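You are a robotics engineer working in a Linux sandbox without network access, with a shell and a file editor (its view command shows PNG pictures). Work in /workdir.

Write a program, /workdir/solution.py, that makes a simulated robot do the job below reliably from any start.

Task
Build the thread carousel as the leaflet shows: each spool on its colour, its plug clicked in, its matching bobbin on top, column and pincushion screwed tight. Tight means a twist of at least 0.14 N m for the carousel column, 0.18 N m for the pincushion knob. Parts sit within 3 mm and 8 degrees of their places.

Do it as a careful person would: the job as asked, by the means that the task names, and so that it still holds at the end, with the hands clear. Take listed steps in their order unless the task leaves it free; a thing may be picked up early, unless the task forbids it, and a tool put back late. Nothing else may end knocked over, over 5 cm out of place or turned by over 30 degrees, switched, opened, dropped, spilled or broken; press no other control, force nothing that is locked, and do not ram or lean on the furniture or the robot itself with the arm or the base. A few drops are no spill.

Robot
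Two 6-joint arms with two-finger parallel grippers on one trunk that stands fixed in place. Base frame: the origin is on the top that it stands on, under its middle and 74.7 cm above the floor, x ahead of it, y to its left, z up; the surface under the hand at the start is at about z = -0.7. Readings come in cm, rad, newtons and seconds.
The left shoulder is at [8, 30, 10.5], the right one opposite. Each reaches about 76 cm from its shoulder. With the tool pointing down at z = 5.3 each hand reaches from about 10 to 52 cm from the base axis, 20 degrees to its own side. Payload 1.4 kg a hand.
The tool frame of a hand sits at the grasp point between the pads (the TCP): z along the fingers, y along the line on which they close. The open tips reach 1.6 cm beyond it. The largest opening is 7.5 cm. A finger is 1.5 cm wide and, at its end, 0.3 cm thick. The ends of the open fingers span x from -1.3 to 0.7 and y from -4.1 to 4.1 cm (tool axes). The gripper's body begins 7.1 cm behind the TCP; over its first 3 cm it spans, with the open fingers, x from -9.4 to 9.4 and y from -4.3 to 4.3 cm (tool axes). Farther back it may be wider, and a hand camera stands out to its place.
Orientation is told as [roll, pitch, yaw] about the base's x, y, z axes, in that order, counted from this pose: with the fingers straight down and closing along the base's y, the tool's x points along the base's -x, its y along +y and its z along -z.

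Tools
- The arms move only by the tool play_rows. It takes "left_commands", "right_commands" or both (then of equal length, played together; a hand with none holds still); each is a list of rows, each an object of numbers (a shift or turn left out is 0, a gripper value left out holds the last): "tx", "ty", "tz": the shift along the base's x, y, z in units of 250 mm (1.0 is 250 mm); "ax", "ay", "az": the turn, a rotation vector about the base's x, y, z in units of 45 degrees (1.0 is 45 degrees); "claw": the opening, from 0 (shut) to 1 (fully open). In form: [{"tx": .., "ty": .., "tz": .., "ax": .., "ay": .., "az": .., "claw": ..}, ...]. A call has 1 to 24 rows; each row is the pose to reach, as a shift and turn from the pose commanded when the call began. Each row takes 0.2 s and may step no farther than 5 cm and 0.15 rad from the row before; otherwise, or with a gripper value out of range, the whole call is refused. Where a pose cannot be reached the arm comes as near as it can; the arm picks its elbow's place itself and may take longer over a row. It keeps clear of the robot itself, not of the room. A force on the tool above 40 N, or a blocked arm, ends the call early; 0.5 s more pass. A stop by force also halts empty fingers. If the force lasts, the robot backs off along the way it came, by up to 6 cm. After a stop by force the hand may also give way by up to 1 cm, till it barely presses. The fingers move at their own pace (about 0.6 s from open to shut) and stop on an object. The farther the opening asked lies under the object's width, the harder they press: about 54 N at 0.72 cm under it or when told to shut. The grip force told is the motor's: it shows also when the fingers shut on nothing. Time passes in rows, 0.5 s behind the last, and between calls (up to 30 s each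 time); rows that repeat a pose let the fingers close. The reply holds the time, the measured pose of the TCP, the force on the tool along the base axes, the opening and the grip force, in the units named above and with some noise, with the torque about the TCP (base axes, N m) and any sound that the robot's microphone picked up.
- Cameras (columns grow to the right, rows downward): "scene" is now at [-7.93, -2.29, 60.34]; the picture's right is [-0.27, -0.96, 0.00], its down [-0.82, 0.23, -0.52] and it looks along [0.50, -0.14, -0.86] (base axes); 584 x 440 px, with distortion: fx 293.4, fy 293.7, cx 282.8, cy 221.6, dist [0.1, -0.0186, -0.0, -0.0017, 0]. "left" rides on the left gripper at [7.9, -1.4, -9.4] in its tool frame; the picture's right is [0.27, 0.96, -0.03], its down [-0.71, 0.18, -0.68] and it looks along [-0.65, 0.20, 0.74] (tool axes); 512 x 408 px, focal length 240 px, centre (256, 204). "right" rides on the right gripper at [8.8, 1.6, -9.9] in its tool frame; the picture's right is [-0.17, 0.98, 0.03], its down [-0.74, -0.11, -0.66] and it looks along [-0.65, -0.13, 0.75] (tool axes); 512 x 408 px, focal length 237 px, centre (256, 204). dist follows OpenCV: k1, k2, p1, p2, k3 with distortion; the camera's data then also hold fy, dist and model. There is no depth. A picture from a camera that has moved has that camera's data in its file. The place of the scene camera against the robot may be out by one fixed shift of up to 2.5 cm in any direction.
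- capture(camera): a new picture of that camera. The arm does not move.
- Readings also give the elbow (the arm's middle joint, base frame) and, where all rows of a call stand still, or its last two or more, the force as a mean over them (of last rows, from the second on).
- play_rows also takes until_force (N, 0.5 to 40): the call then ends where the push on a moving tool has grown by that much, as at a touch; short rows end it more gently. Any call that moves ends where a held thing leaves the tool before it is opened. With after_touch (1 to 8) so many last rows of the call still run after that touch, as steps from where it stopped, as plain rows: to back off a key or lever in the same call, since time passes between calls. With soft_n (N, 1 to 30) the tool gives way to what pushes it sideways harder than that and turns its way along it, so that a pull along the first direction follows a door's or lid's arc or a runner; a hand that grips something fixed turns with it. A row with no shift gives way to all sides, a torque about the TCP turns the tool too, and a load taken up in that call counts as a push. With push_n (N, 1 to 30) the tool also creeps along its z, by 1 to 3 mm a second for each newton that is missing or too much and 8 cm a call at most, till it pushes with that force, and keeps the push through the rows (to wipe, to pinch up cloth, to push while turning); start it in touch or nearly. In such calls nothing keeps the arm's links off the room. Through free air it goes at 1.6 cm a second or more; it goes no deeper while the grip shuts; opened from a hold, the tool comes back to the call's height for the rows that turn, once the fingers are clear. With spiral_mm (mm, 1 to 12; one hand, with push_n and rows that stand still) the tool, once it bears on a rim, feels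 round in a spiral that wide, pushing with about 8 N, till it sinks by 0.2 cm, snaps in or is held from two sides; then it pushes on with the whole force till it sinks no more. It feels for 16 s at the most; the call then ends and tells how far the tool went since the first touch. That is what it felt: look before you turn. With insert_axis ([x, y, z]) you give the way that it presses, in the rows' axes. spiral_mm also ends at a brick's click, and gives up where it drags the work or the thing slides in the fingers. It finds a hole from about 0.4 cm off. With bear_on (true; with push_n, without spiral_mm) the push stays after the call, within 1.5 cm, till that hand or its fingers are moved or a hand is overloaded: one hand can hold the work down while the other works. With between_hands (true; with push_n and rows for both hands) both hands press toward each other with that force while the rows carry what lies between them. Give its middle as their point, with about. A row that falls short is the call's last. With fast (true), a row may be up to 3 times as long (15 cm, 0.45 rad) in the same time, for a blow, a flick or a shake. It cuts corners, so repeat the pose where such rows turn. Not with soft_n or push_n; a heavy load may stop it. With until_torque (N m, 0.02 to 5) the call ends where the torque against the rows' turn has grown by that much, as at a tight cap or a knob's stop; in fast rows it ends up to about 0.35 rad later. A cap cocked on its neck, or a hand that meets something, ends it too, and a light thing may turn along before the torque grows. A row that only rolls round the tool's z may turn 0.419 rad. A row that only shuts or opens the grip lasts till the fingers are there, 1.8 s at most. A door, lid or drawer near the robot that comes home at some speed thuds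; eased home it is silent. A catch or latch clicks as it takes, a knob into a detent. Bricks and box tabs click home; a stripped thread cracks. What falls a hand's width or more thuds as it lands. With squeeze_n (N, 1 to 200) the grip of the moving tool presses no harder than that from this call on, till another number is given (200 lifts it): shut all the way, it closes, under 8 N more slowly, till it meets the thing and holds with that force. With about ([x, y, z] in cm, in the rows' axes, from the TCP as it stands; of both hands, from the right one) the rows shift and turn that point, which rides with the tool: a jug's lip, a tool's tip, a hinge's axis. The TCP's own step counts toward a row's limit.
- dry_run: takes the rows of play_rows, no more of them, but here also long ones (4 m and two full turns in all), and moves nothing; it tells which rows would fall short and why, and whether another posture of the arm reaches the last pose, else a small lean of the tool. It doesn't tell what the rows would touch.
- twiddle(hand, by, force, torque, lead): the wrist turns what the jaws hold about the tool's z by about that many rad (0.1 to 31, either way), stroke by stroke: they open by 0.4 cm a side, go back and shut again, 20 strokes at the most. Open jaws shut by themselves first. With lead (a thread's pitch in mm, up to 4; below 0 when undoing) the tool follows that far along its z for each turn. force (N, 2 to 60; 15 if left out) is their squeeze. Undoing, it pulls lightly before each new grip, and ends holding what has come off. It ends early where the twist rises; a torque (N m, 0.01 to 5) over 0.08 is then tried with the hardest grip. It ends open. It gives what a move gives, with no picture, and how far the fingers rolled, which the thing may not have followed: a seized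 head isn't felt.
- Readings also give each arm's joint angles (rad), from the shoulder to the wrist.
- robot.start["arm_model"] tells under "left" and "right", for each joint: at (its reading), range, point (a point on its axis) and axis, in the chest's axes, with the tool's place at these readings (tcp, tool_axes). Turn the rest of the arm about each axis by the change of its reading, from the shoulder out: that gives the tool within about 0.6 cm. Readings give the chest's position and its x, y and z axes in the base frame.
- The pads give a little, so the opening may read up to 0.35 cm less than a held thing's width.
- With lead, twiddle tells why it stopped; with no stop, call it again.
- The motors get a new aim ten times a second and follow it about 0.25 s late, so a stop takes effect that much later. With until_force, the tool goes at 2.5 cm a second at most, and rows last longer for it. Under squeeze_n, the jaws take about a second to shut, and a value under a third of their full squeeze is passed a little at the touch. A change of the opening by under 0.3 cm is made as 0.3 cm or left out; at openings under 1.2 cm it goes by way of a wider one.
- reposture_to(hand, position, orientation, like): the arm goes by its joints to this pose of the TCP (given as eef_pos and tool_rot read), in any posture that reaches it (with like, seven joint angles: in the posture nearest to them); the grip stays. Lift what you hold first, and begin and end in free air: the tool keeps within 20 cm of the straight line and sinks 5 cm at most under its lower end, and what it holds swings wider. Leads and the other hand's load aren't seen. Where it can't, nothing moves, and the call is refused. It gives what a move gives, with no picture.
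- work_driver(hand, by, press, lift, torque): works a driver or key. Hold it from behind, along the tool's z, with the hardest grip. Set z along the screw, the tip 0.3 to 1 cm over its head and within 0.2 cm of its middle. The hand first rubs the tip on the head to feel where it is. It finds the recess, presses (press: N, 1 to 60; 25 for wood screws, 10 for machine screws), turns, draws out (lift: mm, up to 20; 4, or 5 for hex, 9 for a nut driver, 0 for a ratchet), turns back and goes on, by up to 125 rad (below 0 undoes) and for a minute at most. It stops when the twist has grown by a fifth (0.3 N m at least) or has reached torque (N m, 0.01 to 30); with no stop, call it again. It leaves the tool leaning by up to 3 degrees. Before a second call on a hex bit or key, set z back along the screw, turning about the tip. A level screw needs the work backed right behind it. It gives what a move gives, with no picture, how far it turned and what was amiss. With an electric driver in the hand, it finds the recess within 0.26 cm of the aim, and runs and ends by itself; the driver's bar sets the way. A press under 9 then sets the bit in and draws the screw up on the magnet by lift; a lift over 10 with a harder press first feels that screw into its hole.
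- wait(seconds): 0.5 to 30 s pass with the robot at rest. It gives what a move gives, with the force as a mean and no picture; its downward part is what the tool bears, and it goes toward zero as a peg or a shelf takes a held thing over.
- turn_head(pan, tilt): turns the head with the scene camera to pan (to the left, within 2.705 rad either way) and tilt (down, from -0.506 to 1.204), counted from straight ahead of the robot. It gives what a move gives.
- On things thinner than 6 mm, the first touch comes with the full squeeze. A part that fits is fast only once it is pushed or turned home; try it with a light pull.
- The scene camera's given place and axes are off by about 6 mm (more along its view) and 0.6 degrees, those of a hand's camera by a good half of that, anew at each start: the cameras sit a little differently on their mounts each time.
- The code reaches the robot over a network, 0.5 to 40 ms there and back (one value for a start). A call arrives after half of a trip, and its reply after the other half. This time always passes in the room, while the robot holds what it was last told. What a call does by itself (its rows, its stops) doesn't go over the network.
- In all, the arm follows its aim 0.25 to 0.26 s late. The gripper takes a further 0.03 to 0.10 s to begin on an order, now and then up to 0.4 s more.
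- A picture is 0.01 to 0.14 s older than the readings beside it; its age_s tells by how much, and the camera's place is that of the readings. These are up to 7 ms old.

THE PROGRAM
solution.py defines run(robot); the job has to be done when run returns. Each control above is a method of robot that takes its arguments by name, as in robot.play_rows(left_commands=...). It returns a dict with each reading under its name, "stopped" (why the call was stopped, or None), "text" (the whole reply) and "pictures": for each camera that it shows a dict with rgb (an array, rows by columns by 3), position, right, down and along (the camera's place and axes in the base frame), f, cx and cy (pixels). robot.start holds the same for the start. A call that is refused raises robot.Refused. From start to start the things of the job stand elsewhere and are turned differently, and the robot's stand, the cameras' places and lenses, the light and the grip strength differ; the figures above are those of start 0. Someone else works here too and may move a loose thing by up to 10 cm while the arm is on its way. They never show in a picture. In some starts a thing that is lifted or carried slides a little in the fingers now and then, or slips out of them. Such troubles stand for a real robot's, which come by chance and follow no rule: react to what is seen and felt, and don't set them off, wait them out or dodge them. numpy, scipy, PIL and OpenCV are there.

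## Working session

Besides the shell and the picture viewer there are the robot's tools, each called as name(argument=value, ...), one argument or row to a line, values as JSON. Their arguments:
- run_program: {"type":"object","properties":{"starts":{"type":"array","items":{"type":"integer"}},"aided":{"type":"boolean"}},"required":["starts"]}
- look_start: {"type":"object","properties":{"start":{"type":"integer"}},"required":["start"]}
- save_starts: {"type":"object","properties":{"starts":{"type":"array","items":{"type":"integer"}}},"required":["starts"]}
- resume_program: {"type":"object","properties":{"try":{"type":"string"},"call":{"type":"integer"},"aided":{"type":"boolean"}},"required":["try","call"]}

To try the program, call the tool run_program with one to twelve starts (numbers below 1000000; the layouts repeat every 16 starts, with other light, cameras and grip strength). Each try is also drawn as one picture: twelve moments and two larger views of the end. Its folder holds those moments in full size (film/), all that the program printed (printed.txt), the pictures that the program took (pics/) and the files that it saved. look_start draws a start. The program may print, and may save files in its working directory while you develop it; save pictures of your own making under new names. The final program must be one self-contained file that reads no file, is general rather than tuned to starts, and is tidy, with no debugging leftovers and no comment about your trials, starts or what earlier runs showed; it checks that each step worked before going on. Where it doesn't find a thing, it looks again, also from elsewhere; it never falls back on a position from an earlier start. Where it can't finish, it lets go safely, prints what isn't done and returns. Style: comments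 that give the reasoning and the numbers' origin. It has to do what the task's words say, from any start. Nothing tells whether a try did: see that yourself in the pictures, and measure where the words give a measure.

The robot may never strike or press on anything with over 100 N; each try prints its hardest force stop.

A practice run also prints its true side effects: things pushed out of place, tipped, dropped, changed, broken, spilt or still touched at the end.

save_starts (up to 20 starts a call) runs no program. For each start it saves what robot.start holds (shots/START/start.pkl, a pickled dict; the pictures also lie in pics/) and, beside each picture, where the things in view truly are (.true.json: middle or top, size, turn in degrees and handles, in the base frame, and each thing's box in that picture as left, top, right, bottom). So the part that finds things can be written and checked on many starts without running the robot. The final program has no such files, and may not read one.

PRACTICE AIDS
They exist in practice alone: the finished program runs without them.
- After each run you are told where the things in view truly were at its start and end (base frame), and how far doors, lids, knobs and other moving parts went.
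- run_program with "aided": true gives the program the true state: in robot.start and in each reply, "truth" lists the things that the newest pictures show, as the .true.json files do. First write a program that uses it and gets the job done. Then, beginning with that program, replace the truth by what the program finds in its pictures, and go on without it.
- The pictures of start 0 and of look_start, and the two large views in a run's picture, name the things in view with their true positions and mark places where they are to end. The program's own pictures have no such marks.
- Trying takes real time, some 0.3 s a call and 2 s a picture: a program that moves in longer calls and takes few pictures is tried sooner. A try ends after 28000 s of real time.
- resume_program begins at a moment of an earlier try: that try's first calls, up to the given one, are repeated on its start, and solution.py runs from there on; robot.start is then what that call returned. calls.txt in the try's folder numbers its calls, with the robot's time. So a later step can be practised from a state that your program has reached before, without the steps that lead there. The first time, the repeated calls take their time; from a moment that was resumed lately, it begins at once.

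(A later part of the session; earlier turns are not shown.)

run_program(
  starts=[29,24,18],
  aided=true,
)

```text
start 29: the program ran to its end; ended at 993 s after 595 calls; force stops 0; side effects: none; picture: runs/027_start29/film.png
truly, at the start (base frame, cm): carousel base middle [39.1, -9.4, 1.5], turned -10.0 degrees; red silk spool middle [25.7, -0.7, 1.5], turned 77.0 degrees; red silk bobbin middle [37.7, 30.3, -0.1], turned 77.0 degrees; yellow silk spool middle [37.0, 8.7, 1.5], turned -128.0 degrees; yellow silk bobbin middle [19.7, 5.2, -0.1], turned -125.0 degrees; green silk spool middle [42.1, 24.0, 1.5], turned -129.0 degrees; green silk bobbin middle [42.7, 36.9, -0.1], turned -140.0 degrees; blue silk spool middle [19.8, 19.5, 1.5], turned 86.0 degrees; blue silk bobbin middle [30.1, 19.3, -0.1], turned 74.0 degrees; quilting thimble middle [14.5, 1.8, 0.4], turned 67.0 degrees; bobbin plug middle [46.0, -27.1, 0.1], turned -53.0 degrees; bobbin plug middle [44.8, -31.6, 0.1], turned -42.0 degrees; bobbin plug middle [14.3, -6.6, 0.1], turned -73.0 degrees; bobbin plug middle [13.0, -28.9, 0.1], turned -137.0 degrees; carousel column middle [13.6, -13.5, 0.8], turned -7.0 degrees; pincushion knob middle [17.6, -22.2, 1.7], turned -2.0 degrees
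truly, at the end (base frame, cm): carousel base middle [39.1, -9.4, 1.5], turned -11.0 degrees; red silk spool middle [44.0, -12.2, 3.5], turned 29.0 degrees; red silk bobbin middle [37.7, 30.3, -0.1], turned 77.0 degrees; yellow silk spool middle [43.2, -5.5, 3.5], turned 84.0 degrees; yellow silk bobbin middle [19.7, 5.2, -0.1], turned -125.0 degrees; green silk spool middle [36.7, -4.4, 3.5], turned -174.0 degrees; blue silk spool middle [33.5, -10.2, 3.5], turned 86.0 degrees; blue silk bobbin middle [30.1, 19.3, -0.1], turned 74.0 degrees; quilting thimble middle [14.5, 1.8, 0.4], turned 67.0 degrees; brass dish middle [35.1, -57.2, 0.0], turned 53.0 degrees; bobbin plug middle [43.2, -5.5, 6.2], turned 64.0 degrees; bobbin plug middle [44.0, -12.2, 6.2], turned -82.0 degrees; bobbin plug middle [36.7, -4.4, 6.2], turned 68.0 degrees; bobbin plug middle [13.0, -28.9, 0.1], turned -137.0 degrees; carousel column middle [39.1, -9.4, 6.4], turned -68.0 degrees; pincushion knob middle [23.8, -3.0, 1.7], turned 58.0 degrees
Setback: neither hand can carry the plug.
Setback: the plug is not where it was.
Setback: neither hand can carry the plug.
Setback: neither hand can carry the plug.
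Setback: neither hand can carry the plug.
Setback: neither hand can carry the plug.
Setback: neither hand can carry the plug.
Setback: neither hand can carry the plug.
Setback: neither hand can carry the plug.
Setback: neither hand can carry the plug.
Stopped: neither hand can carry the plug.
Not done: blue plug, red bobbin, yellow bobbin, green bobbin, blue bobbin, thimble, dish, knob.
real 840 in calls 755 cpu 77 calls 595

start 24: the program ran to its end; ended at 1224 s after 752 calls; force stops 0; side effects: none; picture: runs/027_start24/film.png
truly, at the start (base frame, cm): carousel base middle [40.1, -13.5, 2.0], turned -70.0 degrees; red silk spool middle [35.3, 7.0, 2.1], turned -26.0 degrees; red silk bobbin middle [45.8, 13.6, 0.4], turned -114.0 degrees; yellow silk spool middle [33.6, 13.4, 2.1], turned 74.0 degrees; yellow silk bobbin middle [34.4, -3.0, 0.4], turned -26.0 degrees; green silk spool middle [46.7, 7.5, 2.1], turned 86.0 degrees; green silk bobbin middle [35.4, 27.4, 0.4], turned 116.0 degrees; blue silk spool middle [20.6, 21.1, 2.1], turned 180.0 degrees; blue silk bobbin middle [14.4, 8.2, 0.4], turned 114.0 degrees; quilting thimble middle [23.3, -19.4, 0.9], turned -60.0 degrees; brass dish middle [39.1, -43.5, 0.5], turned 108.0 degrees; bobbin plug middle [34.6, -29.1, 0.7], turned -144.0 degrees; bobbin plug middle [59.5, -36.2, 0.7], turned 26.0 degrees; bobbin plug middle [27.9, -25.5, 0.7], turned -66.0 degrees; bobbin plug middle [19.7, -27.8, 0.7], turned 138.0 degrees; carousel column middle [55.1, -25.6, 1.4], turned 40.0 degrees
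truly, at the end (base frame, cm): carousel base middle [40.0, -13.5, 2.0], turned -71.0 degrees; red silk spool middle [40.2, -19.1, 4.1], turned -11.0 degrees; red silk bobbin middle [40.2, -19.1, 7.9], turned 141.0 degrees; yellow silk spool middle [45.4, -15.0, 4.1], turned -62.0 degrees; yellow silk bobbin middle [45.3, -15.0, 7.9], turned -102.0 degrees; green silk spool middle [43.2, -8.9, 4.1], turned -20.0 degrees; green silk bobbin middle [43.1, -8.8, 7.9], turned 86.0 degrees; blue silk spool middle [36.7, -9.0, 4.1], turned -151.0 degrees; blue silk bobbin middle [36.7, -9.0, 7.9], turned 68.0 degrees; quilting thimble middle [34.7, -15.3, 2.9], turned -59.0 degrees; brass dish middle [39.1, -43.5, 0.5], turned 108.0 degrees; bobbin plug middle [40.2, -19.1, 6.8], turned -141.0 degrees; bobbin plug middle [45.4, -15.0, 6.8], turned -88.0 degrees; bobbin plug middle [36.7, -9.0, 6.8], turned 159.0 degrees; bobbin plug middle [43.2, -8.9, 6.8], turned 160.0 degrees; carousel column middle [40.0, -13.5, 7.0], turned 59.0 degrees
Setback: the right arm stopped: stopped in row 4 (right hand): the held thing left the tool; the commanded pose is now the measured one.
Setback: the right arm stopped: row 2 (row 2: the arm would meet the robot's body; short by 0.3 cm and 0.07 rad).
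Setback: neither hand can carry the dish.
Setback: neither hand can carry the dish.
Setback: neither hand can carry the dish.
Setback: neither hand can carry the dish.
Setback: neither hand can carry the dish.
Setback: neither hand can carry the dish.
Setback: neither hand can carry the dish.
Stopped: neither hand can carry the dish.
Not done: dish, knob.
real 1089 in calls 985 cpu 97 calls 752

start 18: the program ran to its end; ended at 1384 s after 815 calls; force stops 0; side effects: none; picture: runs/027_start18/film.png
truly, at the start (base frame, cm): carousel base middle [42.2, 18.3, 1.8], turned -107.0 degrees; red silk spool middle [24.4, 29.1, 1.8], turned 133.0 degrees; red silk bobbin middle [44.7, 40.4, 0.2], turned -110.0 degrees; yellow silk spool middle [43.5, -22.1, 1.8], turned 33.0 degrees; yellow silk bobbin middle [16.1, 27.4, 0.2], turned 119.0 degrees; green silk spool middle [31.3, 56.1, 1.8], turned -55.0 degrees; green silk bobbin middle [17.8, 21.3, 0.2], turned 47.0 degrees; blue silk spool middle [38.7, 43.7, 1.8], turned -31.0 degrees; blue silk bobbin middle [37.3, 39.1, 0.2], turned 7.0 degrees; quilting thimble middle [28.9, 22.4, 0.7], turned -126.0 degrees; brass dish middle [47.2, 1.1, 0.3], turned -147.0 degrees; bobbin plug middle [15.3, -4.7, 0.4], turned 157.0 degrees; bobbin plug middle [25.5, -1.2, 0.4], turned -129.0 degrees; bobbin plug middle [52.8, -9.0, 0.4], turned -56.0 degrees; bobbin plug middle [29.7, -4.1, 0.4], turned -175.0 degrees; carousel column middle [15.8, 12.2, 1.1], turned -54.0 degrees
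truly, at the end (base frame, cm): carousel base middle [42.2, 18.3, 1.8], turned -107.0 degrees; red silk spool middle [39.0, 13.7, 3.8], turned 12.0 degrees; red silk bobbin middle [39.0, 13.8, 7.7], turned -140.0 degrees; yellow silk spool middle [45.6, 13.9, 3.8], turned 123.0 degrees; yellow silk bobbin middle [45.6, 13.9, 7.7], turned -46.0 degrees; blue silk spool middle [42.2, 23.9, 3.8], turned -152.0 degrees; blue silk bobbin middle [42.2, 23.9, 7.7], turned -9.0 degrees; quilting thimble middle [36.9, 19.9, 2.7], turned -126.0 degrees; brass dish middle [42.2, 18.3, 11.1], turned -131.0 degrees; bobbin plug middle [42.2, 23.9, 6.5], turned 127.0 degrees; bobbin plug middle [45.6, 13.9, 6.5], turned -131.0 degrees; carousel column middle [42.2, 18.3, 6.7], turned -113.0 degrees; pincushion knob middle [42.2, 18.3, 13.2], turned 94.0 degrees; plug block middle [38.2, -5.2, 0.6], turned -69.0 degrees
The carousel is built.
real 1588 in calls 1495 cpu 87 calls 815
```

```bash
cd /workdir && wc -l src/* dev/*.py && dev/s 027 | cut -c1-200 | head -90
```

```text
   113 src/00_head.py
   162 src/10_shapes.py
   272 src/20_view.py
   121 src/30_kin.py
   385 src/40_arm.py
   148 src/50_rig.py
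   256 src/60_bench.py
   169 src/70_plan.py
   122 src/80_hand.py
   315 src/90_build.py
    26 dev/an1.py
    62 dev/arm0.py
    32 dev/base0.py
    52 dev/dry.py
     7 dev/ed.py
    40 dev/fitfinger.py
    18 dev/fitleaf.py
    56 dev/fitparts.py
    31 dev/fitshape.py
    64 dev/grid0.py
    45 dev/kin0.py
   123 dev/lib.py
    16 dev/mont.py
   100 dev/rec.py
     8 dev/t1.py
    16 dev/t10.py
    13 dev/t11.py
    19 dev/t12.py
     9 dev/t13.py
    15 dev/t14.py
    22 dev/t15.py
    17 dev/t16.py
    13 dev/t17.py
    10 dev/t18.py
    15 dev/t19.py
     4 dev/t2.py
    21 dev/t3.py
    24 dev/t4.py
     7 dev/t5.py
    11 dev/t6.py
    20 dev/t7.py
    22 dev/t8.py
    10 dev/t9.py
    10 dev/t_yaw.py
    33 dev/x_1.py
     9 dev/x_2.py
    16 dev/x_3.py
    12 dev/x_4.py
    20 dev/x_lib.py
    20 dev/x_model.py
     4 dev/x_survey.py
  3135 total
== 027_start18
60 SLID column .60 .84 [-.12 -.02 -.07] [. .07 -.26] 2.36 
84 lower 0 [.13 -.08 .93] .8 [.2, -.4, 1.7] @column
153 tighten .64 [-.05, -.09, .64] [-7. -3. 13. 16. -9. 80.] 
363 plan plug 6.27 right .46 .45 80.0 .0 [24.79 5.47 .94] 
385 plan plug 5.13 left 1.30 3.83 -55.0 .0 None 
393 follow plug .41 [.02 -.01 .] .40 True 
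402 grip plug .68 .65 [.05 -.01 .04] [.67 5.55 -.96] 1.61 
429 plan plug 4.09 right .79 .49 -120.0 .0 [16.17 -3.89 .94] 
555 lower 0 [.24 -.08 1.3] .85 [4.1, -.7, 5.2] @green bobbin
559 align .2 [-.27 .06 -.06] [. . 1.] [-.02 .02 .01] @green bobbin
562 lower 0 [.06 .08 1.34] .85 [3.2, -.8, 5.4] @green bobbin
566 align -.2 [.35 -.06 .07] [. -. 1.] [.06 .04 -.01] @green bobbin
635 align 0 [.28 -.26 2.34] [. . 1.] [.23 -.02 -.09] @dish
644 lower 0 [.15 -.01 1.47] 1.0 [.1, .9, 3.5] @dish
648 align .2 [-.17 -.08 .05] [. . 1.] [.18 -. -.1] @dish
651 lower 0 [.12 -.09 1.55] 1.0 [-.1, -.7, 3.6] @dish
654 align -.2 [.38 .1 -.01] [. -. 1.] [.11 . -.04] @dish
685 lower 0 [.23 -.03 1.15] .9 [1.3, -.8, 4.2] @knob
688 align .2 [-.24 -. -.08] [.01 -. 1.] @knob
691 lower 0 [.15 -.02 1.1] .9 [1.4, .5, 3.2] @knob
694 align -.2 [.45 -.02 -.1] [. . 1.] @knob
== 027_start24
311 plan plug 5.22 right .42 .56 90.0 .0 [18.55 -41.25 .94] 
330 plan plug 4.12 right 1.34 2.78 -55.0 .0 None 
340 UNSETTLED [.18 -.09 .38] @red plug
341 at grasp [-.28 -.35 .34] @red plug
374 plan plug 6.04 right 2.25 1.87 79.69 .95 [22.81 -2.02 .94] 
381 follow plug .38 [-.03 .04 -.] 1.46 True 
432 push 27 .33 [-.3, -2.2, 23.6] [-.51 -.23 -.52] [] 
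433 SETBACK the right arm stopped: stopped in row 4 (right hand): the held thing left the tool; the commanded pose is now the measured 
455 plan plug 4.66 right .84 .40 90.0 .0 [12.57 -5.49 .94] 
480 follow plug .87 [-.42 .36 -.09] 3.52 True 
662 UNSETTLED [.06 .1 -.34] @green bobbin
666 UNSETTLED [-.03 -.08 .34] @green bobbin
695 lower 0 [.25 .26 1.29] .85 [-1.7, -1.1, 4.1] @blue bobbin
699 align .2 [-.34 -. -.09] [. . 1.] [.07 .06 .05] @blue bobbin
720 reply play_rows None {'right hand out of reach, approached as far as the arm can': "row 2 (row 2: the arm would meet the robot's b @thimble
720 SETBACK the right arm stopped: row 2 (row 2: the arm would meet the robot's body; short by .3 cm and .07 rad) 
746 plan dish inf None 
746 SETBACK neither hand can carry the dish 
748 plan dish inf None 
748 SETBACK neither hand can carry the dish 
748 plan dish inf None 
748 SETBACK neither hand can carry the dish 
748 plan dish inf None 
748 SETBACK neither hand can carry the dish 
748 plan dish inf None 
748 SETBACK neither hand can carry the dish 
748 plan dish inf None 
748 SETBACK neither hand can carry the dish 
748 plan dish inf None 
748 SETBACK neither hand can carry the dish 
748 plan dish inf None 
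748 SETBACK neither hand can carry the dish 
== 027_start29
158 tighten .62 [.0, .09, .63] [-7. -9. 6. 7. -10. 76.] 
185 lower 0 [. .02 .42] .25 [-.5, -.1, .3] @red spool
274 plan plug inf None 
274 plan knob 6.16 right .54 .41 -10.0 .0 [23.75 -3.04 2.48] 
285 follow knob .82 [-.13 -.41 -.] .0 True 
308 plan plug inf None 
308 SETBACK neither hand can carry the plug 
314 plan plug 4.85 right 1.27 .72 -100.0 .0 [30.3 -41.95 .94] 
348 align 0 [-.05 -.35 2.39] [-. .02 1.] [-.07 .07 -.24] @red plug
378 plan plug 4.28 right .58 .63 80.0 .0 [29.63 6.04 .94] 
469 follow plug .33 [-.09 .06 -.] .81 True 
469 SETBACK the plug is not where it was 
474 plan plug inf None 
474 SETBACK neither hand can carry the plug 
480 SEEK plug 1 ((.77), ([14.73, -9.11, .85]), ([-.26, .96, -.1])) [14.84 -9.16 .94] 
533 plan plug inf None 
533 SETBACK neither hand can carry the plug 
542 plan plug inf None 
542 SETBACK neither hand can carry the plug 
550 plan plug inf None 
550 SETBACK neither hand can carry the plug 
558 follow plug .49 [-.01 .03 -.] 177.95 True 
558 plan plug inf None 
558 SETBACK neither hand can carry the plug 
566 follow plug .49 [.02 -.03 .] 178.30 True 
566 plan plug inf None 
566 SETBACK neither hand can carry the plug 
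574 plan plug inf None 
574 SETBACK neither hand can carry the plug 
582 plan plug inf None 
582 SETBACK neither hand can carry the plug 
590 plan plug inf None 
590 SETBACK neither hand can carry the plug 
```

```bash
cd /workdir && cat src/70_plan*
```

```text
# ---------------------------------------------------------------- choosing grips

# Where the pads pinch each kind (cm over its foot), how far back from the fingertips, and the opening to come with.
PINCH = {'column': (6.6, 0.8, 4.8), 'spool': (3.3, 0.8, 5.0), 'plug': (1.9, 0.45, 3.2), 'bobbin': (0.65, 0.4, 3.6),
         'thimble': (1.15, 0.55, 3.4), 'dish': (0.85, 0.5, 7.4), 'knob': (2.5, 0.7, 5.9)}
LEANS = [*range(-140, 141, 10), -65, -55]


def upright(pose):
    return abs(pose.axis[2]) > 0.9


def square(pose, across):
    """A round thing's pose, spun about its own axis until its y points as near a direction as it can."""
    x = unit(np.cross(across, pose.axis))
    return Pose(pose.p, np.array([x, np.cross(pose.axis, x), pose.axis]).T)


def grounded(thing, pose):
    """A pose raised or lowered until the thing just touches the mat."""
    radii, heights = thing.shape.profile.T
    return Pose((*pose.p[:2], (radii * norm(pose.axis[:2]) - heights * pose.axis[2]).max()), pose.R)


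def grip_of(thing, lean, height=None):
    """A thing's pose in tool axes when the fingers close across its axis and lean against that axis.

    At lean 0 the hand comes from the thing's top; below 0 its camera's side sinks toward the thing's foot.
    """
    usual, back, _ = PINCH[thing.kind]
    aside = 0.15 + np.clip(lean / 80, -0.35, 0.35) * (thing.shape.height < 1.5)  # flat things go in the tips' low corner
    return (Pose(thing.shape.at(height or usual), turn(lean * DEG * EY) @ DOWN) @ Pose((aside, 0, back - TIP))).inv


def rough_grips(plug):
    """Grips of a lying plug from any side, to fetch it out of a corner. The pads may turn it as they close."""
    frame = square(plug.pose, np.cross(EZ, plug.pose.axis))
    hands = [Pose(frame(PLUG.at(PINCH['plug'][0])), turn(yaw * DEG * EZ) @ turn(lean * DEG * EY) @ DOWN)
             for yaw in range(0, 360, 10) for lean in range(-40, 41, 10)]
    grips = [(hand @ Pose((0.15, 0, 0.35 - TIP))).inv @ frame for hand in hands]
    return sorted(grips, key=lambda grip: opening(plug, grip))


def opening(thing, grip):
    return PINCH[thing.kind][2] + round((thing.shape.height - 2 * thing.shape.radius) * grip.axis[1] ** 2, 1)


class Grasp:
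    """One arm's way to hold a thing at some place; across is the direction of the thing's y there."""

    def __init__(self, arm, thing, grip, across, cost):
        self.arm, self.thing, self.grip, self.across, self.cost = arm, thing, grip, across, cost

    def hand(self, pose):
        return square(pose, self.across) @ self.grip.inv


def hand_costs(arm, hands, gap, lift, spot, solids, watched=True):
    """How awkward each pose of a hand is that works at a spot and comes straight down by lift; inf if it won't do."""
    low, high = arm.postures(hands), arm.postures([hand.shifted(lift * EZ) for hand in hands])
    margin, rise = np.minimum(arm.margin(low), arm.margin(high)), np.array([hand.axis[2] for hand in hands])
    able = np.nonzero((margin > 0.06) & (norm(low - high) < 1.5) & (rise < -0.2))[0]
    costs = np.full(len(hands), np.inf)
    if len(able):
        under = [solid for solid in solids if solid.distance(np.r_[spot[:2], solid.pose.p[2]]) < 0]
        around = [solid for solid in solids if solid not in under] + arm.other.limbs(arm.other.rest)
        free = np.minimum(arm.clearance(low[able], around, gap), arm.clearance(high[able], around, gap))
        balls = arm.shape(gap).balls
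        points = np.array([hands[k](balls[:, :3]) for k in able])
        over = np.min([solid.distance(points) for solid in under], 0) - balls[:, 3]
        free = np.minimum(free, over[:, balls[:, 2] < -3].min(1) - 0.2)  # the tips are meant to come near what is under
        # The hand's camera should see the spot, and from above: a level view can't tell how far off things are.
        eyes = np.array([hands[k](arm.camera.p) for k in able])
        level = np.maximum([0.45 + hands[k].R[2] @ arm.camera.axis for k in able], 0)
        blind = 2 * hiddenness(spot, eyes, around) + 6 * level ** 2
        cost = (0.6 / np.clip(free, 0.1, 3) + 0.1 / np.minimum(margin[able], 0.5) + 0.1 * low[able, 5] ** 2
                + 0.7 * (1 + rise[able]) + 0.03 * max(norm(spot - arm.foot) - 42, 0) + watched * blind)
        costs[able] = np.where((free > 0.2) & (over.min(1) > 0.04), cost, np.inf)
    return costs


def grasps(arm, thing, pose, grips, lift, solids):
    """For each of the grips that will do, the best grasp of a thing at a pose."""
    if upright(pose):
        directions = heading(np.arange(24) * 15 * DEG)
        grips = [grip for grip in grips if grip.axis[2] * pose.axis[2] < -0.2]
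    else:
        directions = np.outer([1, -1], unit(np.cross(EZ, pose.axis)))
    frames, found = [square(pose, across) for across in directions], {}
    for gap, group in itertools.groupby(grips, lambda grip: opening(thing, grip)):
        group = list(group)
        hands = [frame @ back for back in (grip.inv for grip in group) for frame in frames]
        costs = hand_costs(arm, hands, gap, lift, pose.p, solids).reshape(len(group), -1) + 2 * min(abs(group[0].axis[1]), 0.6)
        costs += arm.rig.chance.uniform(0, max(thing.setbacks - 1, 0), costs.shape)  # don't keep failing in the same way
        found.update({grip: Grasp(arm, thing, grip, directions[row.argmin()], row.min())
                      for grip, row in zip(group, costs) if row.min() < np.inf})
    return found


def best_pair(picks, places):
    """Cost, pick and place of the best way to carry in one grip, from each arm's grasps at both ends."""
    pairs = [(pick[grip].cost + place[grip].cost, pick[grip], place[grip])
             for pick, place in zip(picks, places) for grip in pick if grip in place]
    return min(pairs, key=lambda pair: pair[0], default=(np.inf, None, None))


def stopovers(rig, thing, start, takers, solids):
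    """Poses like a given one on free parts of the mat, within easy reach of the arms that are to take it from there."""
    spots = rig.stand(lattice(60, 3) + 12 * EX) * [1, 1, 0]
    spots = spots[rig.on_mat(spots) & (rig.stand.inv(spots)[:, 0] > 11) & (np.abs(rig.stand.inv(spots)[:, 1]) < 42)]
    size = max(thing.shape.radius, thing.shape.height / 2 * (not upright(start)))
    room = np.min([solid.distance(spots + 0.5 * EZ) for solid in solids[1:]], 0) - size
    poses = []
    for arm in takers:
        far = np.maximum(norm(spots - arm.other.foot) - 42, 0) * (norm(start.p - arm.foot) > 50)
        worth = np.minimum(room, 7) - 0.2 * np.abs(norm(spots - arm.foot) - 29) - 0.3 * far - 0.05 * norm(spots - start.p)
        worth[room < 2.5] = -np.inf
        for _ in range(7):
            spot = spots[worth.argmax()]
            if worth.max() > -np.inf:
                worth[norm(spots - spot) < 7] = -np.inf
                pose = grounded(thing, Pose(spot, start.R))
                poses += [pose.turned(yaw * DEG * EZ, spot) for yaw in range(0, 1 if abs(pose.axis[2]) > 0.99 else 360, 20)]
    return poses


def next_carry(rig, thing, goal=None, lift=0):
    """The next carry on a thing's way to a goal: the pick, the place, and the stopover (None if it goes straight).

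    A stopover on the mat hands it to the other arm, or turns it so that one grip can then stand it up.
    Without a goal, it just gets the thing out of the way.
    """
    solids, start = rig.obstacles([thing]), thing.pose
    grips = [grip_of(thing, lean) for lean in LEANS if upright(start) or abs(lean) >= 20]

    def at(pose, choices=(grips, grips), lift=4):
        return [grasps(arm, thing, pose, choice, lift, solids) if pose else {} for arm, choice in zip(rig.arms, choices)]

    picks, places = at(start), at(goal, lift=lift)
    best = (*best_pair(picks, places), None)
    if best[0] > (2.6 if upright(start) else 3.4):  # else two carries can't be the easier way
        if thing.kind == 'plug' and all(grasp.cost > 2 for pick in picks for grasp in pick.values()):
            for pick, rough in zip(picks, at(start, [rough_grips(thing)] * 2)):
                pick.update({grasp.grip: grasp for grasp in sorted(rough.values(), key=lambda grasp: grasp.cost)[:12]})
        able = [arm for arm, pick in zip(rig.arms, picks) if pick]
        poses = stopovers(rig, thing, start, able and ([arm for arm, place in zip(rig.arms, places) if place] or able), solids)
        if goal and start.axis[2] < 0.9 and thing.kind not in ('plug', 'column'):
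            # It has fallen over. So near the mat a hand can turn it by 80 degrees; from 20 it tips upright by itself.
            hinge = unit(np.cross(start.axis, EZ) + 1e-3 * EY)
            poses += stopovers(rig, thing, start.turned(min(np.arccos(start.axis[2]), 80 * DEG) * hinge, start.p), able, solids)
        for pose in poses:
            onward = min(best_pair(at(pose, places), places)[0], 20 - 15 * pose.axis[2])  # a second stopover may help
            if onward + 1.2 < best[0]:
                cost, pick, place = best_pair(picks, at(pose, picks))
                best = min(best, (0.7 * cost + onward + 0.5, pick, place, pose), key=lambda way: way[0])
    note('plan', thing, best[0], *(best[1] and (best[1].arm.side, best[1].cost, best[2].cost, np.arctan2(best[1].grip.axis[0], -best[1].grip.axis[2]) / DEG, best[1].grip.axis[1]) or ()), best[3] and best[3].p)
    return best[1] and best[1:]


def make_room(rig, thing):
    """A carry that takes a loose part away from beside a thing that no hand can get at."""
    near = [other for other in rig.bench.things if other.kind in PINCH and other.pose and not other.seat and other is not thing]
    for other in sorted(near, key=lambda other: norm(other.pose.p - thing.pose.p) - other.pose.p[2])[:2]:
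        carry = norm(other.pose.p - thing.pose.p) < 9 and next_carry(rig, other)
        if carry:
            return carry
    raise NoWay(f'neither hand can carry the {thing}')
```

```bash
cd /workdir && cat src/80_hand.py src/90_build.py
```

```text
# ---------------------------------------------------------------- seeking, taking and putting down

def look_over(rig, spot, distance, avoid=None, slant=0.0):
    """A picture of a spot from above, by the nearer hand that can take one."""
    for arm, more in itertools.product(sorted(rig.arms, key=lambda arm: norm(arm.foot - spot)), (0, 6, 13)):
        arm.other.park()
        view = arm.look_at(spot, distance + more, avoid, slant)
        if view:
            return view
    raise NoWay('neither camera can look there')


def seek(rig, thing):
    """Looks for a missing thing: from two sides where it was last, then all over the mat."""
    views = []
    while thing.last and not thing.pose and len(views) < 2:
        avoid = unit(thing.last.p - views[0].pose.p) if views else None
        views.append(look_over(rig, thing.last.p, 36 if thing.kind == 'base' else 29, avoid))
        rig.bench.find_all(views, [thing])
    if not thing.pose:
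        views += rig.survey(rig.chance.uniform(-0.3, 0.3))
        rig.bench.review(views)
        rig.bench.find_all(views, [thing])
    note('SEEK', thing, len(views), thing.pose and (thing.score, thing.pose.p, thing.pose.axis), thing.last and thing.last.p)
    if not thing.pose:
        raise Setback(f'the {thing} is not to be found')


def hover(arm, pose, heights, gap=None):
    """Travels to above a pose, at the first of the heights that the arm reaches. The other arm makes way first."""
    postures = arm.postures([pose.shifted(height * EZ) for height in heights])
    able = arm.margin(postures) > 0.03
    if not able.any():
        raise NoWay(f'the {arm.side} arm does not reach there')
    arm.other.park()
    arm.travel(postures[able.argmax()], gap)


def pick(grasp):
    arm, thing, bench = grasp.arm, grasp.thing, grasp.arm.rig.bench
    gap = opening(thing, grasp.grip)
    hover(arm, grasp.hand(thing.pose), (6, 4), gap)
    for lift in (2.2, 0):
        view = arm.look()
        bench.follow(thing, view)
        arm.settle(grasp.hand(thing.pose).shifted(lift * EZ))
    note('at grasp', (arm.pose.inv @ thing.pose).p - grasp.grip.p)
    arm.fingers(0, 200)
    note('gap', arm.gap, arm.value('gripper_force'))
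    thing.leave()
    if arm.gap < 0.3 * PINCH[thing.kind][2]:
        arm.fingers(gap)
        raise Setback(f'the fingers missed the {thing}')
    # The pads centre it and square it; along them it stays as it was.
    grip = arm.pose.inv @ thing.last
    axis = unit(grip.axis * [1, 0, 1] + grasp.grip.axis * EY)
    arm.held, arm.planned = thing, grasp.grip
    arm.grip = Pose((grip.p[0], grasp.grip.p[1], grip.p[2]), swing(grasp.grip.axis, axis) @ grasp.grip.R)
    arm.glide(arm.pose.shifted(3 * EZ))


def see_grip(arm, view):
    """Measures how the thing lies in the fingers. One picture can't tell how far off it is, so that is kept."""
    hand, shape, view = view.pose @ arm.camera.inv, arm.held.shape, view.past(arm.rig.bench.solids())
    was, axes = hand @ arm.grip, hand.R @ swing(EZ, unit((arm.grip.p - arm.camera.p) * [1, 0, 1]))
    if view.share(shape, was) < 0.3:
        return
    slid = view.search(shape, [was.turned(angle * DEG * axes[:, 1], hand(0.9 * EZ)) for angle in range(-24, 25, 6)],
                       np.outer(np.arange(-1.2, 1.21, 0.06), axes[:, 0]))[0][1]
    kept, slid = (fit([view], shape, pose, [0.08, 0.05, 0, 0.05, 0.1, 0.05], axes=axes, reaches=(4, 3, 2, 1.5, 1.5))
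                  for pose in (was, slid))
    pose = slid if view.scores(shape, slid)[0] > max(view.scores(shape, kept)[0] + 0.12, 0.5) else kept
    note('SLID' if pose is slid or norm(pose.p - was.p) > .12 else 'grip', arm.held, view.scores(shape, kept)[0], view.scores(shape, slid)[0], (pose.p - was.p) @ hand.R, turn_of(swing(was.axis, pose.axis)) @ hand.R / DEG, arm.gap)
    arm.grip = hand.inv @ Pose(pose.p, swing(was.axis, pose.axis) @ was.R)


def let_go(arm, lift):
    gap, arm.held = opening(arm.held, arm.grip), None
    arm.fingers(gap)
    arm.glide(arm.pose.shifted(lift * EZ), 0.8)


def put_down(grasp, pose):
    arm, thing = grasp.arm, grasp.thing
    hand = grasp.hand(pose)
    hover(arm, hand, (3,))
    see_grip(arm, arm.look())
    hand = grounded(thing, hand @ arm.grip) @ arm.grip.inv
    arm.settle(hand.shifted(0.3 * EZ))
    arm.sink(hand.shifted(-0.2 * EZ))
    thing.pose, tipped = pose, abs(pose.axis[2] - thing.last.axis[2]) > 0.1
    let_go(arm, 3.5)
    if tipped:
        thing.leave()


def set_aside(arm):
    """Puts what a hand holds back on the mat, lying as it lay."""
    thing, solids = arm.held, arm.rig.obstacles()
    ways = [(grasp, pose) for pose in stopovers(arm.rig, thing, thing.last, [arm], solids)
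            for grasp in grasps(arm, thing, pose, [arm.planned], 3, solids).values()]
    if not ways:
        raise NoWay(f'there is no place to put the {thing} down')
    put_down(*min(ways, key=lambda way: way[0].cost))


def recover(rig):
    """After a setback: draws the hands up out of the work and empties them."""
    for arm in rig.arms:
        if arm.held and arm.held.seat:  # it stays on its post: a plug would pull its spool off
            arm.held = None
        if not arm.held and arm.value('gripper_force') > 3:
            arm.fingers(arm.gap + 1.6)
        if arm.clearance(arm.posture[None], rig.obstacles(), load=arm.load())[0] < 2:
            arm.glide(arm.pose.shifted(3.5 * EZ), 0.8)
    if not rig.bench.base.pose:
        seek(rig, rig.bench.base)
    for arm in rig.arms:
        if arm.held:
            set_aside(arm)


# ---------------------------------------------------------------- building

# For each kind, its height over the seat (cm) where it meets its post, where it is surely past the post's chamfer, and
# where only the thread or the click is left.
DEPTHS = {'column': (1.15, 0.8, 0.5), 'spool': (2.4, 1.95, 0), 'plug': (1.44, 1.0, 0.45), 'bobbin': (1.3, 0.85, 0),
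          'thimble': (1.6, 1.1, 0), 'dish': (1.45, 1.0, 0), 'knob': (1.05, 0.9, 0.7)}
PITCH = 0.125  # both studs are M8


class Slot:
    """A part's place on the carousel, on top of another part or at a point of the base's deck."""

    def __init__(self, kind, paint=None, at=None, under=None, over=0.0):
        self.kind, self.paint, self.under = kind, paint, under
        self.foot = at if under is None else under.foot + over * EZ
        self.seat = Pose(self.foot + KINDS[kind][0].height / 2 * EZ)
        self.depth, self.entered, self.short = DEPTHS[kind]
        self.thing, self.done = None, False

    def __str__(self):
        return f'{self.paint} {self.kind}' if self.paint else self.kind

    @property
    def spool(self):
        """The slot of the spool that this one rides on, if any."""
        return self.under and (self.under if self.under.kind == 'spool' else self.under.spool)

    @property
    def height(self):
        """How far its thing is over the seat."""
        return self.thing.seat.p[2] - self.seat.p[2]

    def takes(self, thing):
        return thing.kind == self.kind and not thing.seat and (self.kind not in ('spool', 'bobbin') or thing.paint == self.paint)


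def leaflet_steps(paints):
    """The slots in the leaflet's order, given the colours of the base's discs."""
    column = Slot('column', at=DECK * EZ)
    spools = [Slot('spool', paint, at=post) for paint, post in zip(paints, POSTS[1:])]
    plugs = [Slot('plug', spool.paint, under=spool, over=4.5 - 1.44) for spool in spools]
    bobbins = [Slot('bobbin', plug.paint, under=plug, over=2.4) for plug in plugs]
    dish = Slot('dish', under=column, over=8.8)
    return [column, *spools, *plugs, *bobbins, Slot('thimble', at=POSTS[0]), dish, Slot('knob', under=dish, over=0.4)]


def see_carousel(arm):
    view = arm.look()
    arm.rig.bench.follow_carousel(view)
    return view


def measure(slot, view, highest=FAR):
    """Checks that a slot's thing is on its post and notes how high it sits. Bad news is checked from other sides."""
    rig, thing = view.arm.rig, slot.thing
    for looks_left in (2, 1, 0):
        score, pose = rig.bench.sighted(thing, slot.seat, view, 0.05, slot.depth)
        there, height = (score or 0) > 0.33, max(pose.p[2] - slot.seat.p[2], 0)  # an empty post scores up to 0.25
        note('height', slot, score or 0.0, pose.p[2] - slot.seat.p[2])
        if there and height < highest or not looks_left:
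            break
        view = look_over(rig, pose.p, 22, unit(pose.p - view.pose.p), slant=0.8)
        rig.bench.follow_carousel(view)
    if not there:
        thing.leave()
        rig.bench.seat(thing, None)
        slot.thing, slot.done = None, False
        raise Setback(f'the {thing} is not on its post')
    rig.bench.seat(thing, slot.seat.shifted(height * EZ))
    if height > highest:
        raise Setback(f'the {slot} sits {10 * height:.0f} mm too high')


def fit_on(grasp, slot):
    """Lowers the held thing onto its post as far as it goes in this grip, and lets go."""
    arm, thing, bench = grasp.arm, grasp.thing, grasp.arm.rig.bench
    foot, clear = thing.shape.at(0), slot.depth + 0.4
    seat = square(bench.base.pose @ slot.seat, grasp.across)

    def hand(height):
        return seat.shifted(height * EZ) @ arm.grip.inv

    def offset():
        return (arm.pose @ arm.grip)(foot) - seat(foot)

    def lower(height):
        """Whether it goes down to a height. A plug's stem is a tight fit that takes some 6 N."""
        for stir in (0, 0.25):  # where it stands on the post's chamfer, a small circle lets it drop
            arm.sink(hand(height - 0.45 * (thing.kind != 'plug')), stir=stir)
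            if thing.kind == 'plug':
                arm.push(arm.postures([hand(height - 0.2)])[0], 8)
            note('lower', stir, offset(), height, arm.value('ft_force'))
            if norm(offset()[:2]) > 0.8:
                raise Setback(f'the {thing} has gone down beside its post')
            if offset()[2] < height:
                return True
        return False

    hover(arm, hand(clear), (2.5, 1.6, 0.8))
    # Thing and post are lined up in one picture. Its error lies along the line of sight, so that is where to try next.
    for dodge in (0, 0.2, -0.2, 0.4, -0.4):
        for tries_left in (3, 2, 1, 0):
            view = see_carousel(arm)
            see_grip(arm, view)
            seat = square(bench.base.pose @ slot.seat, grasp.across)
            if slot.spool:  # it has a millimetre of play on its pin
                score, spool = bench.sighted(slot.spool.thing, slot.spool.seat, view, 0.1, 0)
                if score is not None and score < 0.2:
                    slot.spool.done = False
                    raise Setback(f'the {slot.spool} does not show in its place')
                seat.p[:2] = spool.p[:2]
            seat.p += dodge * unit((seat.p - view.pose.p) * [1, 1, 0])
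            note('align', dodge, offset() - clear * EZ, (arm.pose @ arm.grip).axis, err(arm))
            if arm.pose.angle_to(hand(clear)) > 0.1:  # it has turned in the fingers
                if hand_costs(arm, [hand(slot.short)], arm.gap + 1.6, clear, seat.p, arm.rig.obstacles())[0] == np.inf:
                    raise Setback(f'the {thing} has turned too far in the fingers')
            elif not tries_left or norm(offset()[:2]) < 0.1 and abs(offset()[2] - clear) < 0.3:
                break
            arm.settle(hand(clear))
        if lower(slot.entered):
            break
        arm.settle(hand(clear))
    else:
        raise Setback(f'the {thing} does not go onto its post')
    bench.seat(thing, slot.seat.shifted(slot.short * EZ))
    slot.thing = thing
    if offset()[2] > slot.short + 0.2:
        lower(slot.short + 0.25)
    if thing.kind == 'plug':
        arm.push(arm.posture, 0)
    let_go(arm, 3)


def press(rig, slot):
    """Holds a plug by its pin and pushes on its collar until it clicks."""
    plug, solids, gap = slot.thing, rig.obstacles([slot.thing]), 2.2
    hands = [square(plug.pose, across) @ grip_of(plug, lean, height=3.05).inv
             for lean in (0, -10, -20, -30) for across in heading(np.arange(24) * 15 * DEG)]
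    options = []
    for arm in rig.arms:
        # The wrist's motors are weak, so the push has to pass close by their axes.
        levers = [norm(arm.chain.jacobian(q, arm.chain.tool(q)[0])[3:, 2]) for q in arm.postures(hands)]
        costs = hand_costs(arm, hands, gap, 2.5, plug.pose.p, solids) + 0.15 * np.array(levers)
        options.append((costs.min(), arm, plug.pose.inv @ hands[costs.argmin()]))
    cost, arm, hold = min(options, key=lambda option: option[0])
    note('press', cost, arm.side)
    if cost == np.inf:
        raise NoWay(f'neither hand can press the {slot}')
    hover(arm, plug.pose @ hold, (3.5, 2.5), gap)
    measure(slot, see_carousel(arm))
    arm.settle(plug.pose @ hold)
    arm.fingers(0, 200)
    start = arm.aimed
    for force in range(12, 43, 5):  # push fits take up to 25 N, and the joints' friction eats a fifth
        arm.push(start, force)
        note('push', force, arm.gap, arm.value('ft_force'), arm.pose.p - (plug.pose @ hold).p, rig.sounds)
        if rig.clicked:
            break
    arm.push(start, 0)
    arm.fingers(gap)
    arm.glide(arm.pose.shifted(2.5 * EZ))
    measure(slot, see_carousel(arm), 0.3 if rig.clicked else 0.08)


def stroke_for(rig, thing):
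    """The arm, grip and clockwise run of finger directions that turn a thing on the middle stud farthest at one go."""
    best, solids, yaws = (0, None), rig.obstacles([thing]), np.arange(72, 0, -1) * 5 * DEG
    for arm, lean in itertools.product(rig.arms, (0, -10, -20, -30, -40, -50)):
        grip = grip_of(thing, lean, height=8.45 if thing.kind == 'column' else None)
        hands = [square(thing.pose, across) @ grip.inv for across in heading(yaws)]
        costs = hand_costs(arm, hands, PINCH[thing.kind][2], 0.3, thing.pose.p, solids, watched=False)
        first = costs.argmax()
        good = np.r_[np.roll(costs < 2.2, -first), False]
        ends = np.nonzero(~good)[0]
        k = np.diff(ends).argmax()
        run = yaws[first] - np.arange(ends[k] + 1, ends[k + 1] - 3) * 5 * DEG  # the last 15 degrees are for tightening
        worth = min(len(run), 36) + 0.3 * lean - 0.1 * norm(thing.pose.p - arm.foot)
        if len(run) > 10 and (best[1] is None or worth > best[0]):
            entry = square(thing.pose, heading(run.mean())).shifted(4 * EZ) @ grip.inv
            if arm.margin(arm.postures([entry]))[0] > 0.04:
                best = (worth, (arm, grip, run))
    if best[1] is None:
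        raise NoWay(f'neither hand can turn the {thing}')
    return best[1]


def screw(rig, slot):
    """Turns the column or the knob down its stud, stroke by stroke, and tightens it."""
    thing, gap = slot.thing, PINCH[slot.kind][2]
    arm, grip, yaws = stroke_for(rig, thing)
    first, middle, last = yaws[0], yaws.mean(), yaws[-1]
    note('stroke', arm.side, grip.axis, np.ptp(yaws) / DEG)

    def hand(yaw):
        return square(thing.pose, heading(yaw)) @ grip.inv

    def yaw():
        return middle + wrap(np.arctan2(arm.pose.R[1, 1], arm.pose.R[0, 1]) - middle)

    def arc(start, end, step):
        return [hand(angle) for angle in np.linspace(start, end, int(abs(end - start) / step) + 2)]

    def tighten():
        """Whether steps of 2 degrees with the hardest grip bring the twist up to twice what is asked."""
        start, twists = yaw(), []
        arm.fingers(0, 200)
        for step in range(1, 8):
            arm.follow([arm.pose, hand(start - 0.03 * step)])
            twists.append(arm.twist())
            note('tighten', twists[-1], arm.value('moment'), ((arm.aimed - arm.posture) * 1000).round())
            if twists[-1] > 0.36 and step > 2:
                return True
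        return np.mean(twists[-3:]) > 0.27  # the base turned along; that still is half as much again as is asked

    hover(arm, hand(middle), (4,), gap)
    measure(slot, see_carousel(arm))
    arm.settle(hand(middle))
    for stroke in range(int(2 * np.pi * (slot.height + 0.3) / PITCH / (first - last)) + 3):
        arm.follow(arc(yaw(), first, 0.3), fast=True)
        if stroke % 3 == 0:
            measure(slot, see_carousel(arm))
        arm.settle(hand(first))
        arm.fingers(0, 36 / thing.shape.radius)  # with a friction of 0.45, the pads then slip at about 0.3 N m
        with contextlib.suppress(Setback):  # the stop at the seat
            arm.follow(arc(first, last, 0.13), until_torque=0.25)
        note('turned', (first - yaw()) / DEG, arm.gap, arm.value('gripper_force'), arm.twist())
        rig.bench.seat(thing, slot.seat.shifted(max(slot.height - PITCH * (first - yaw()) / 2 / np.pi, 0) * EZ))
        tight = (yaw() > last + 0.035 or slot.height == 0) and tighten()
        arm.fingers(gap)
        if tight:
            break
    arm.follow(arc(yaw(), middle, 0.3), fast=True)
    arm.glide(hand(middle).shifted(4 * EZ), 0.8)
    measure(slot, see_carousel(arm), 0.22)
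    if not tight:
        raise Setback(f'the {thing} is not screwed home')


def fill(rig, slot):
    """Brings a part to its slot and fastens it there."""
    bench = rig.bench
    thing = slot.thing or min(filter(slot.takes, bench.things), key=lambda thing: (thing.setbacks, not thing.pose))
    try:
        for _ in range(6):
            if slot.thing:
                break
            if not thing.pose:
                seek(rig, thing)
            if thing.kind == 'plug':  # its two ends are told apart only from close above
                bench.follow(thing, look_over(rig, thing.pose.p, 19), afresh=True)
            goal = (bench.base.pose @ slot.seat).shifted(slot.short * EZ)
            take, place, stopover = next_carry(rig, thing, goal, slot.depth + 1.3 - slot.short) or make_room(rig, thing)
            pick(take)
            if stopover:
                put_down(place, stopover)
            else:
                rig.sounds.clear()
                fit_on(place, slot)
        if not slot.thing:
            raise Setback(f'the {thing} gets no nearer to its place')
        if slot.kind == 'plug':
            press(rig, slot)
        elif slot.short:
            screw(rig, slot)
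        else:
            measure(slot, see_carousel(min(rig.arms, key=lambda arm: norm(arm.pose.p - thing.pose.p))), 0.25)
    except Setback:
        thing.setbacks += 1
        raise
    bench.seat(thing, slot.seat)
    slot.done = True


def build(rig, slots):
    """Works on the first slot that isn't done, with the hands drawn back and emptied after each setback."""
    setbacks, upset = collections.Counter(), False
    while slot := next((slot for slot in slots if not slot.done), None):
        try:
            if upset:
                recover(rig)
            checkpoint(rig, slot, slots)
            fill(rig, slot)
            upset = False
        except Setback as setback:
            note('SETBACK', setback)
            setbacks[slot], upset = setbacks[slot] + 1, True
            if setbacks[slot] == 8:
                raise
            print(f'Setback: {setback}.')


def run(robot):
    rig, slots = Rig(robot), leaflet_steps(THREADS)
    try:
        views = rig.set_up()
        rig.bench.find_all(views, rig.bench.things)
        for thing in rig.bench.things:
            if not thing.pose:  # what isn't known can't be kept clear of
                with contextlib.suppress(Setback):
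                    seek(rig, thing)
        if not rig.bench.base.pose:
            raise Setback('the base is not to be found')
        slots = leaflet_steps(rig.bench.disc_paints(views))
        build(rig, slots)
    except Setback as setback:
        print(f'Stopped: {setback}.')
        with contextlib.suppress(Setback):
            recover(rig)
    for arm in rig.arms:
        with contextlib.suppress(Setback):
            arm.park()
    undone = [str(slot) for slot in slots if not slot.done]
    print(f'Not done: {", ".join(undone)}.' if undone else 'The carousel is built.')
```

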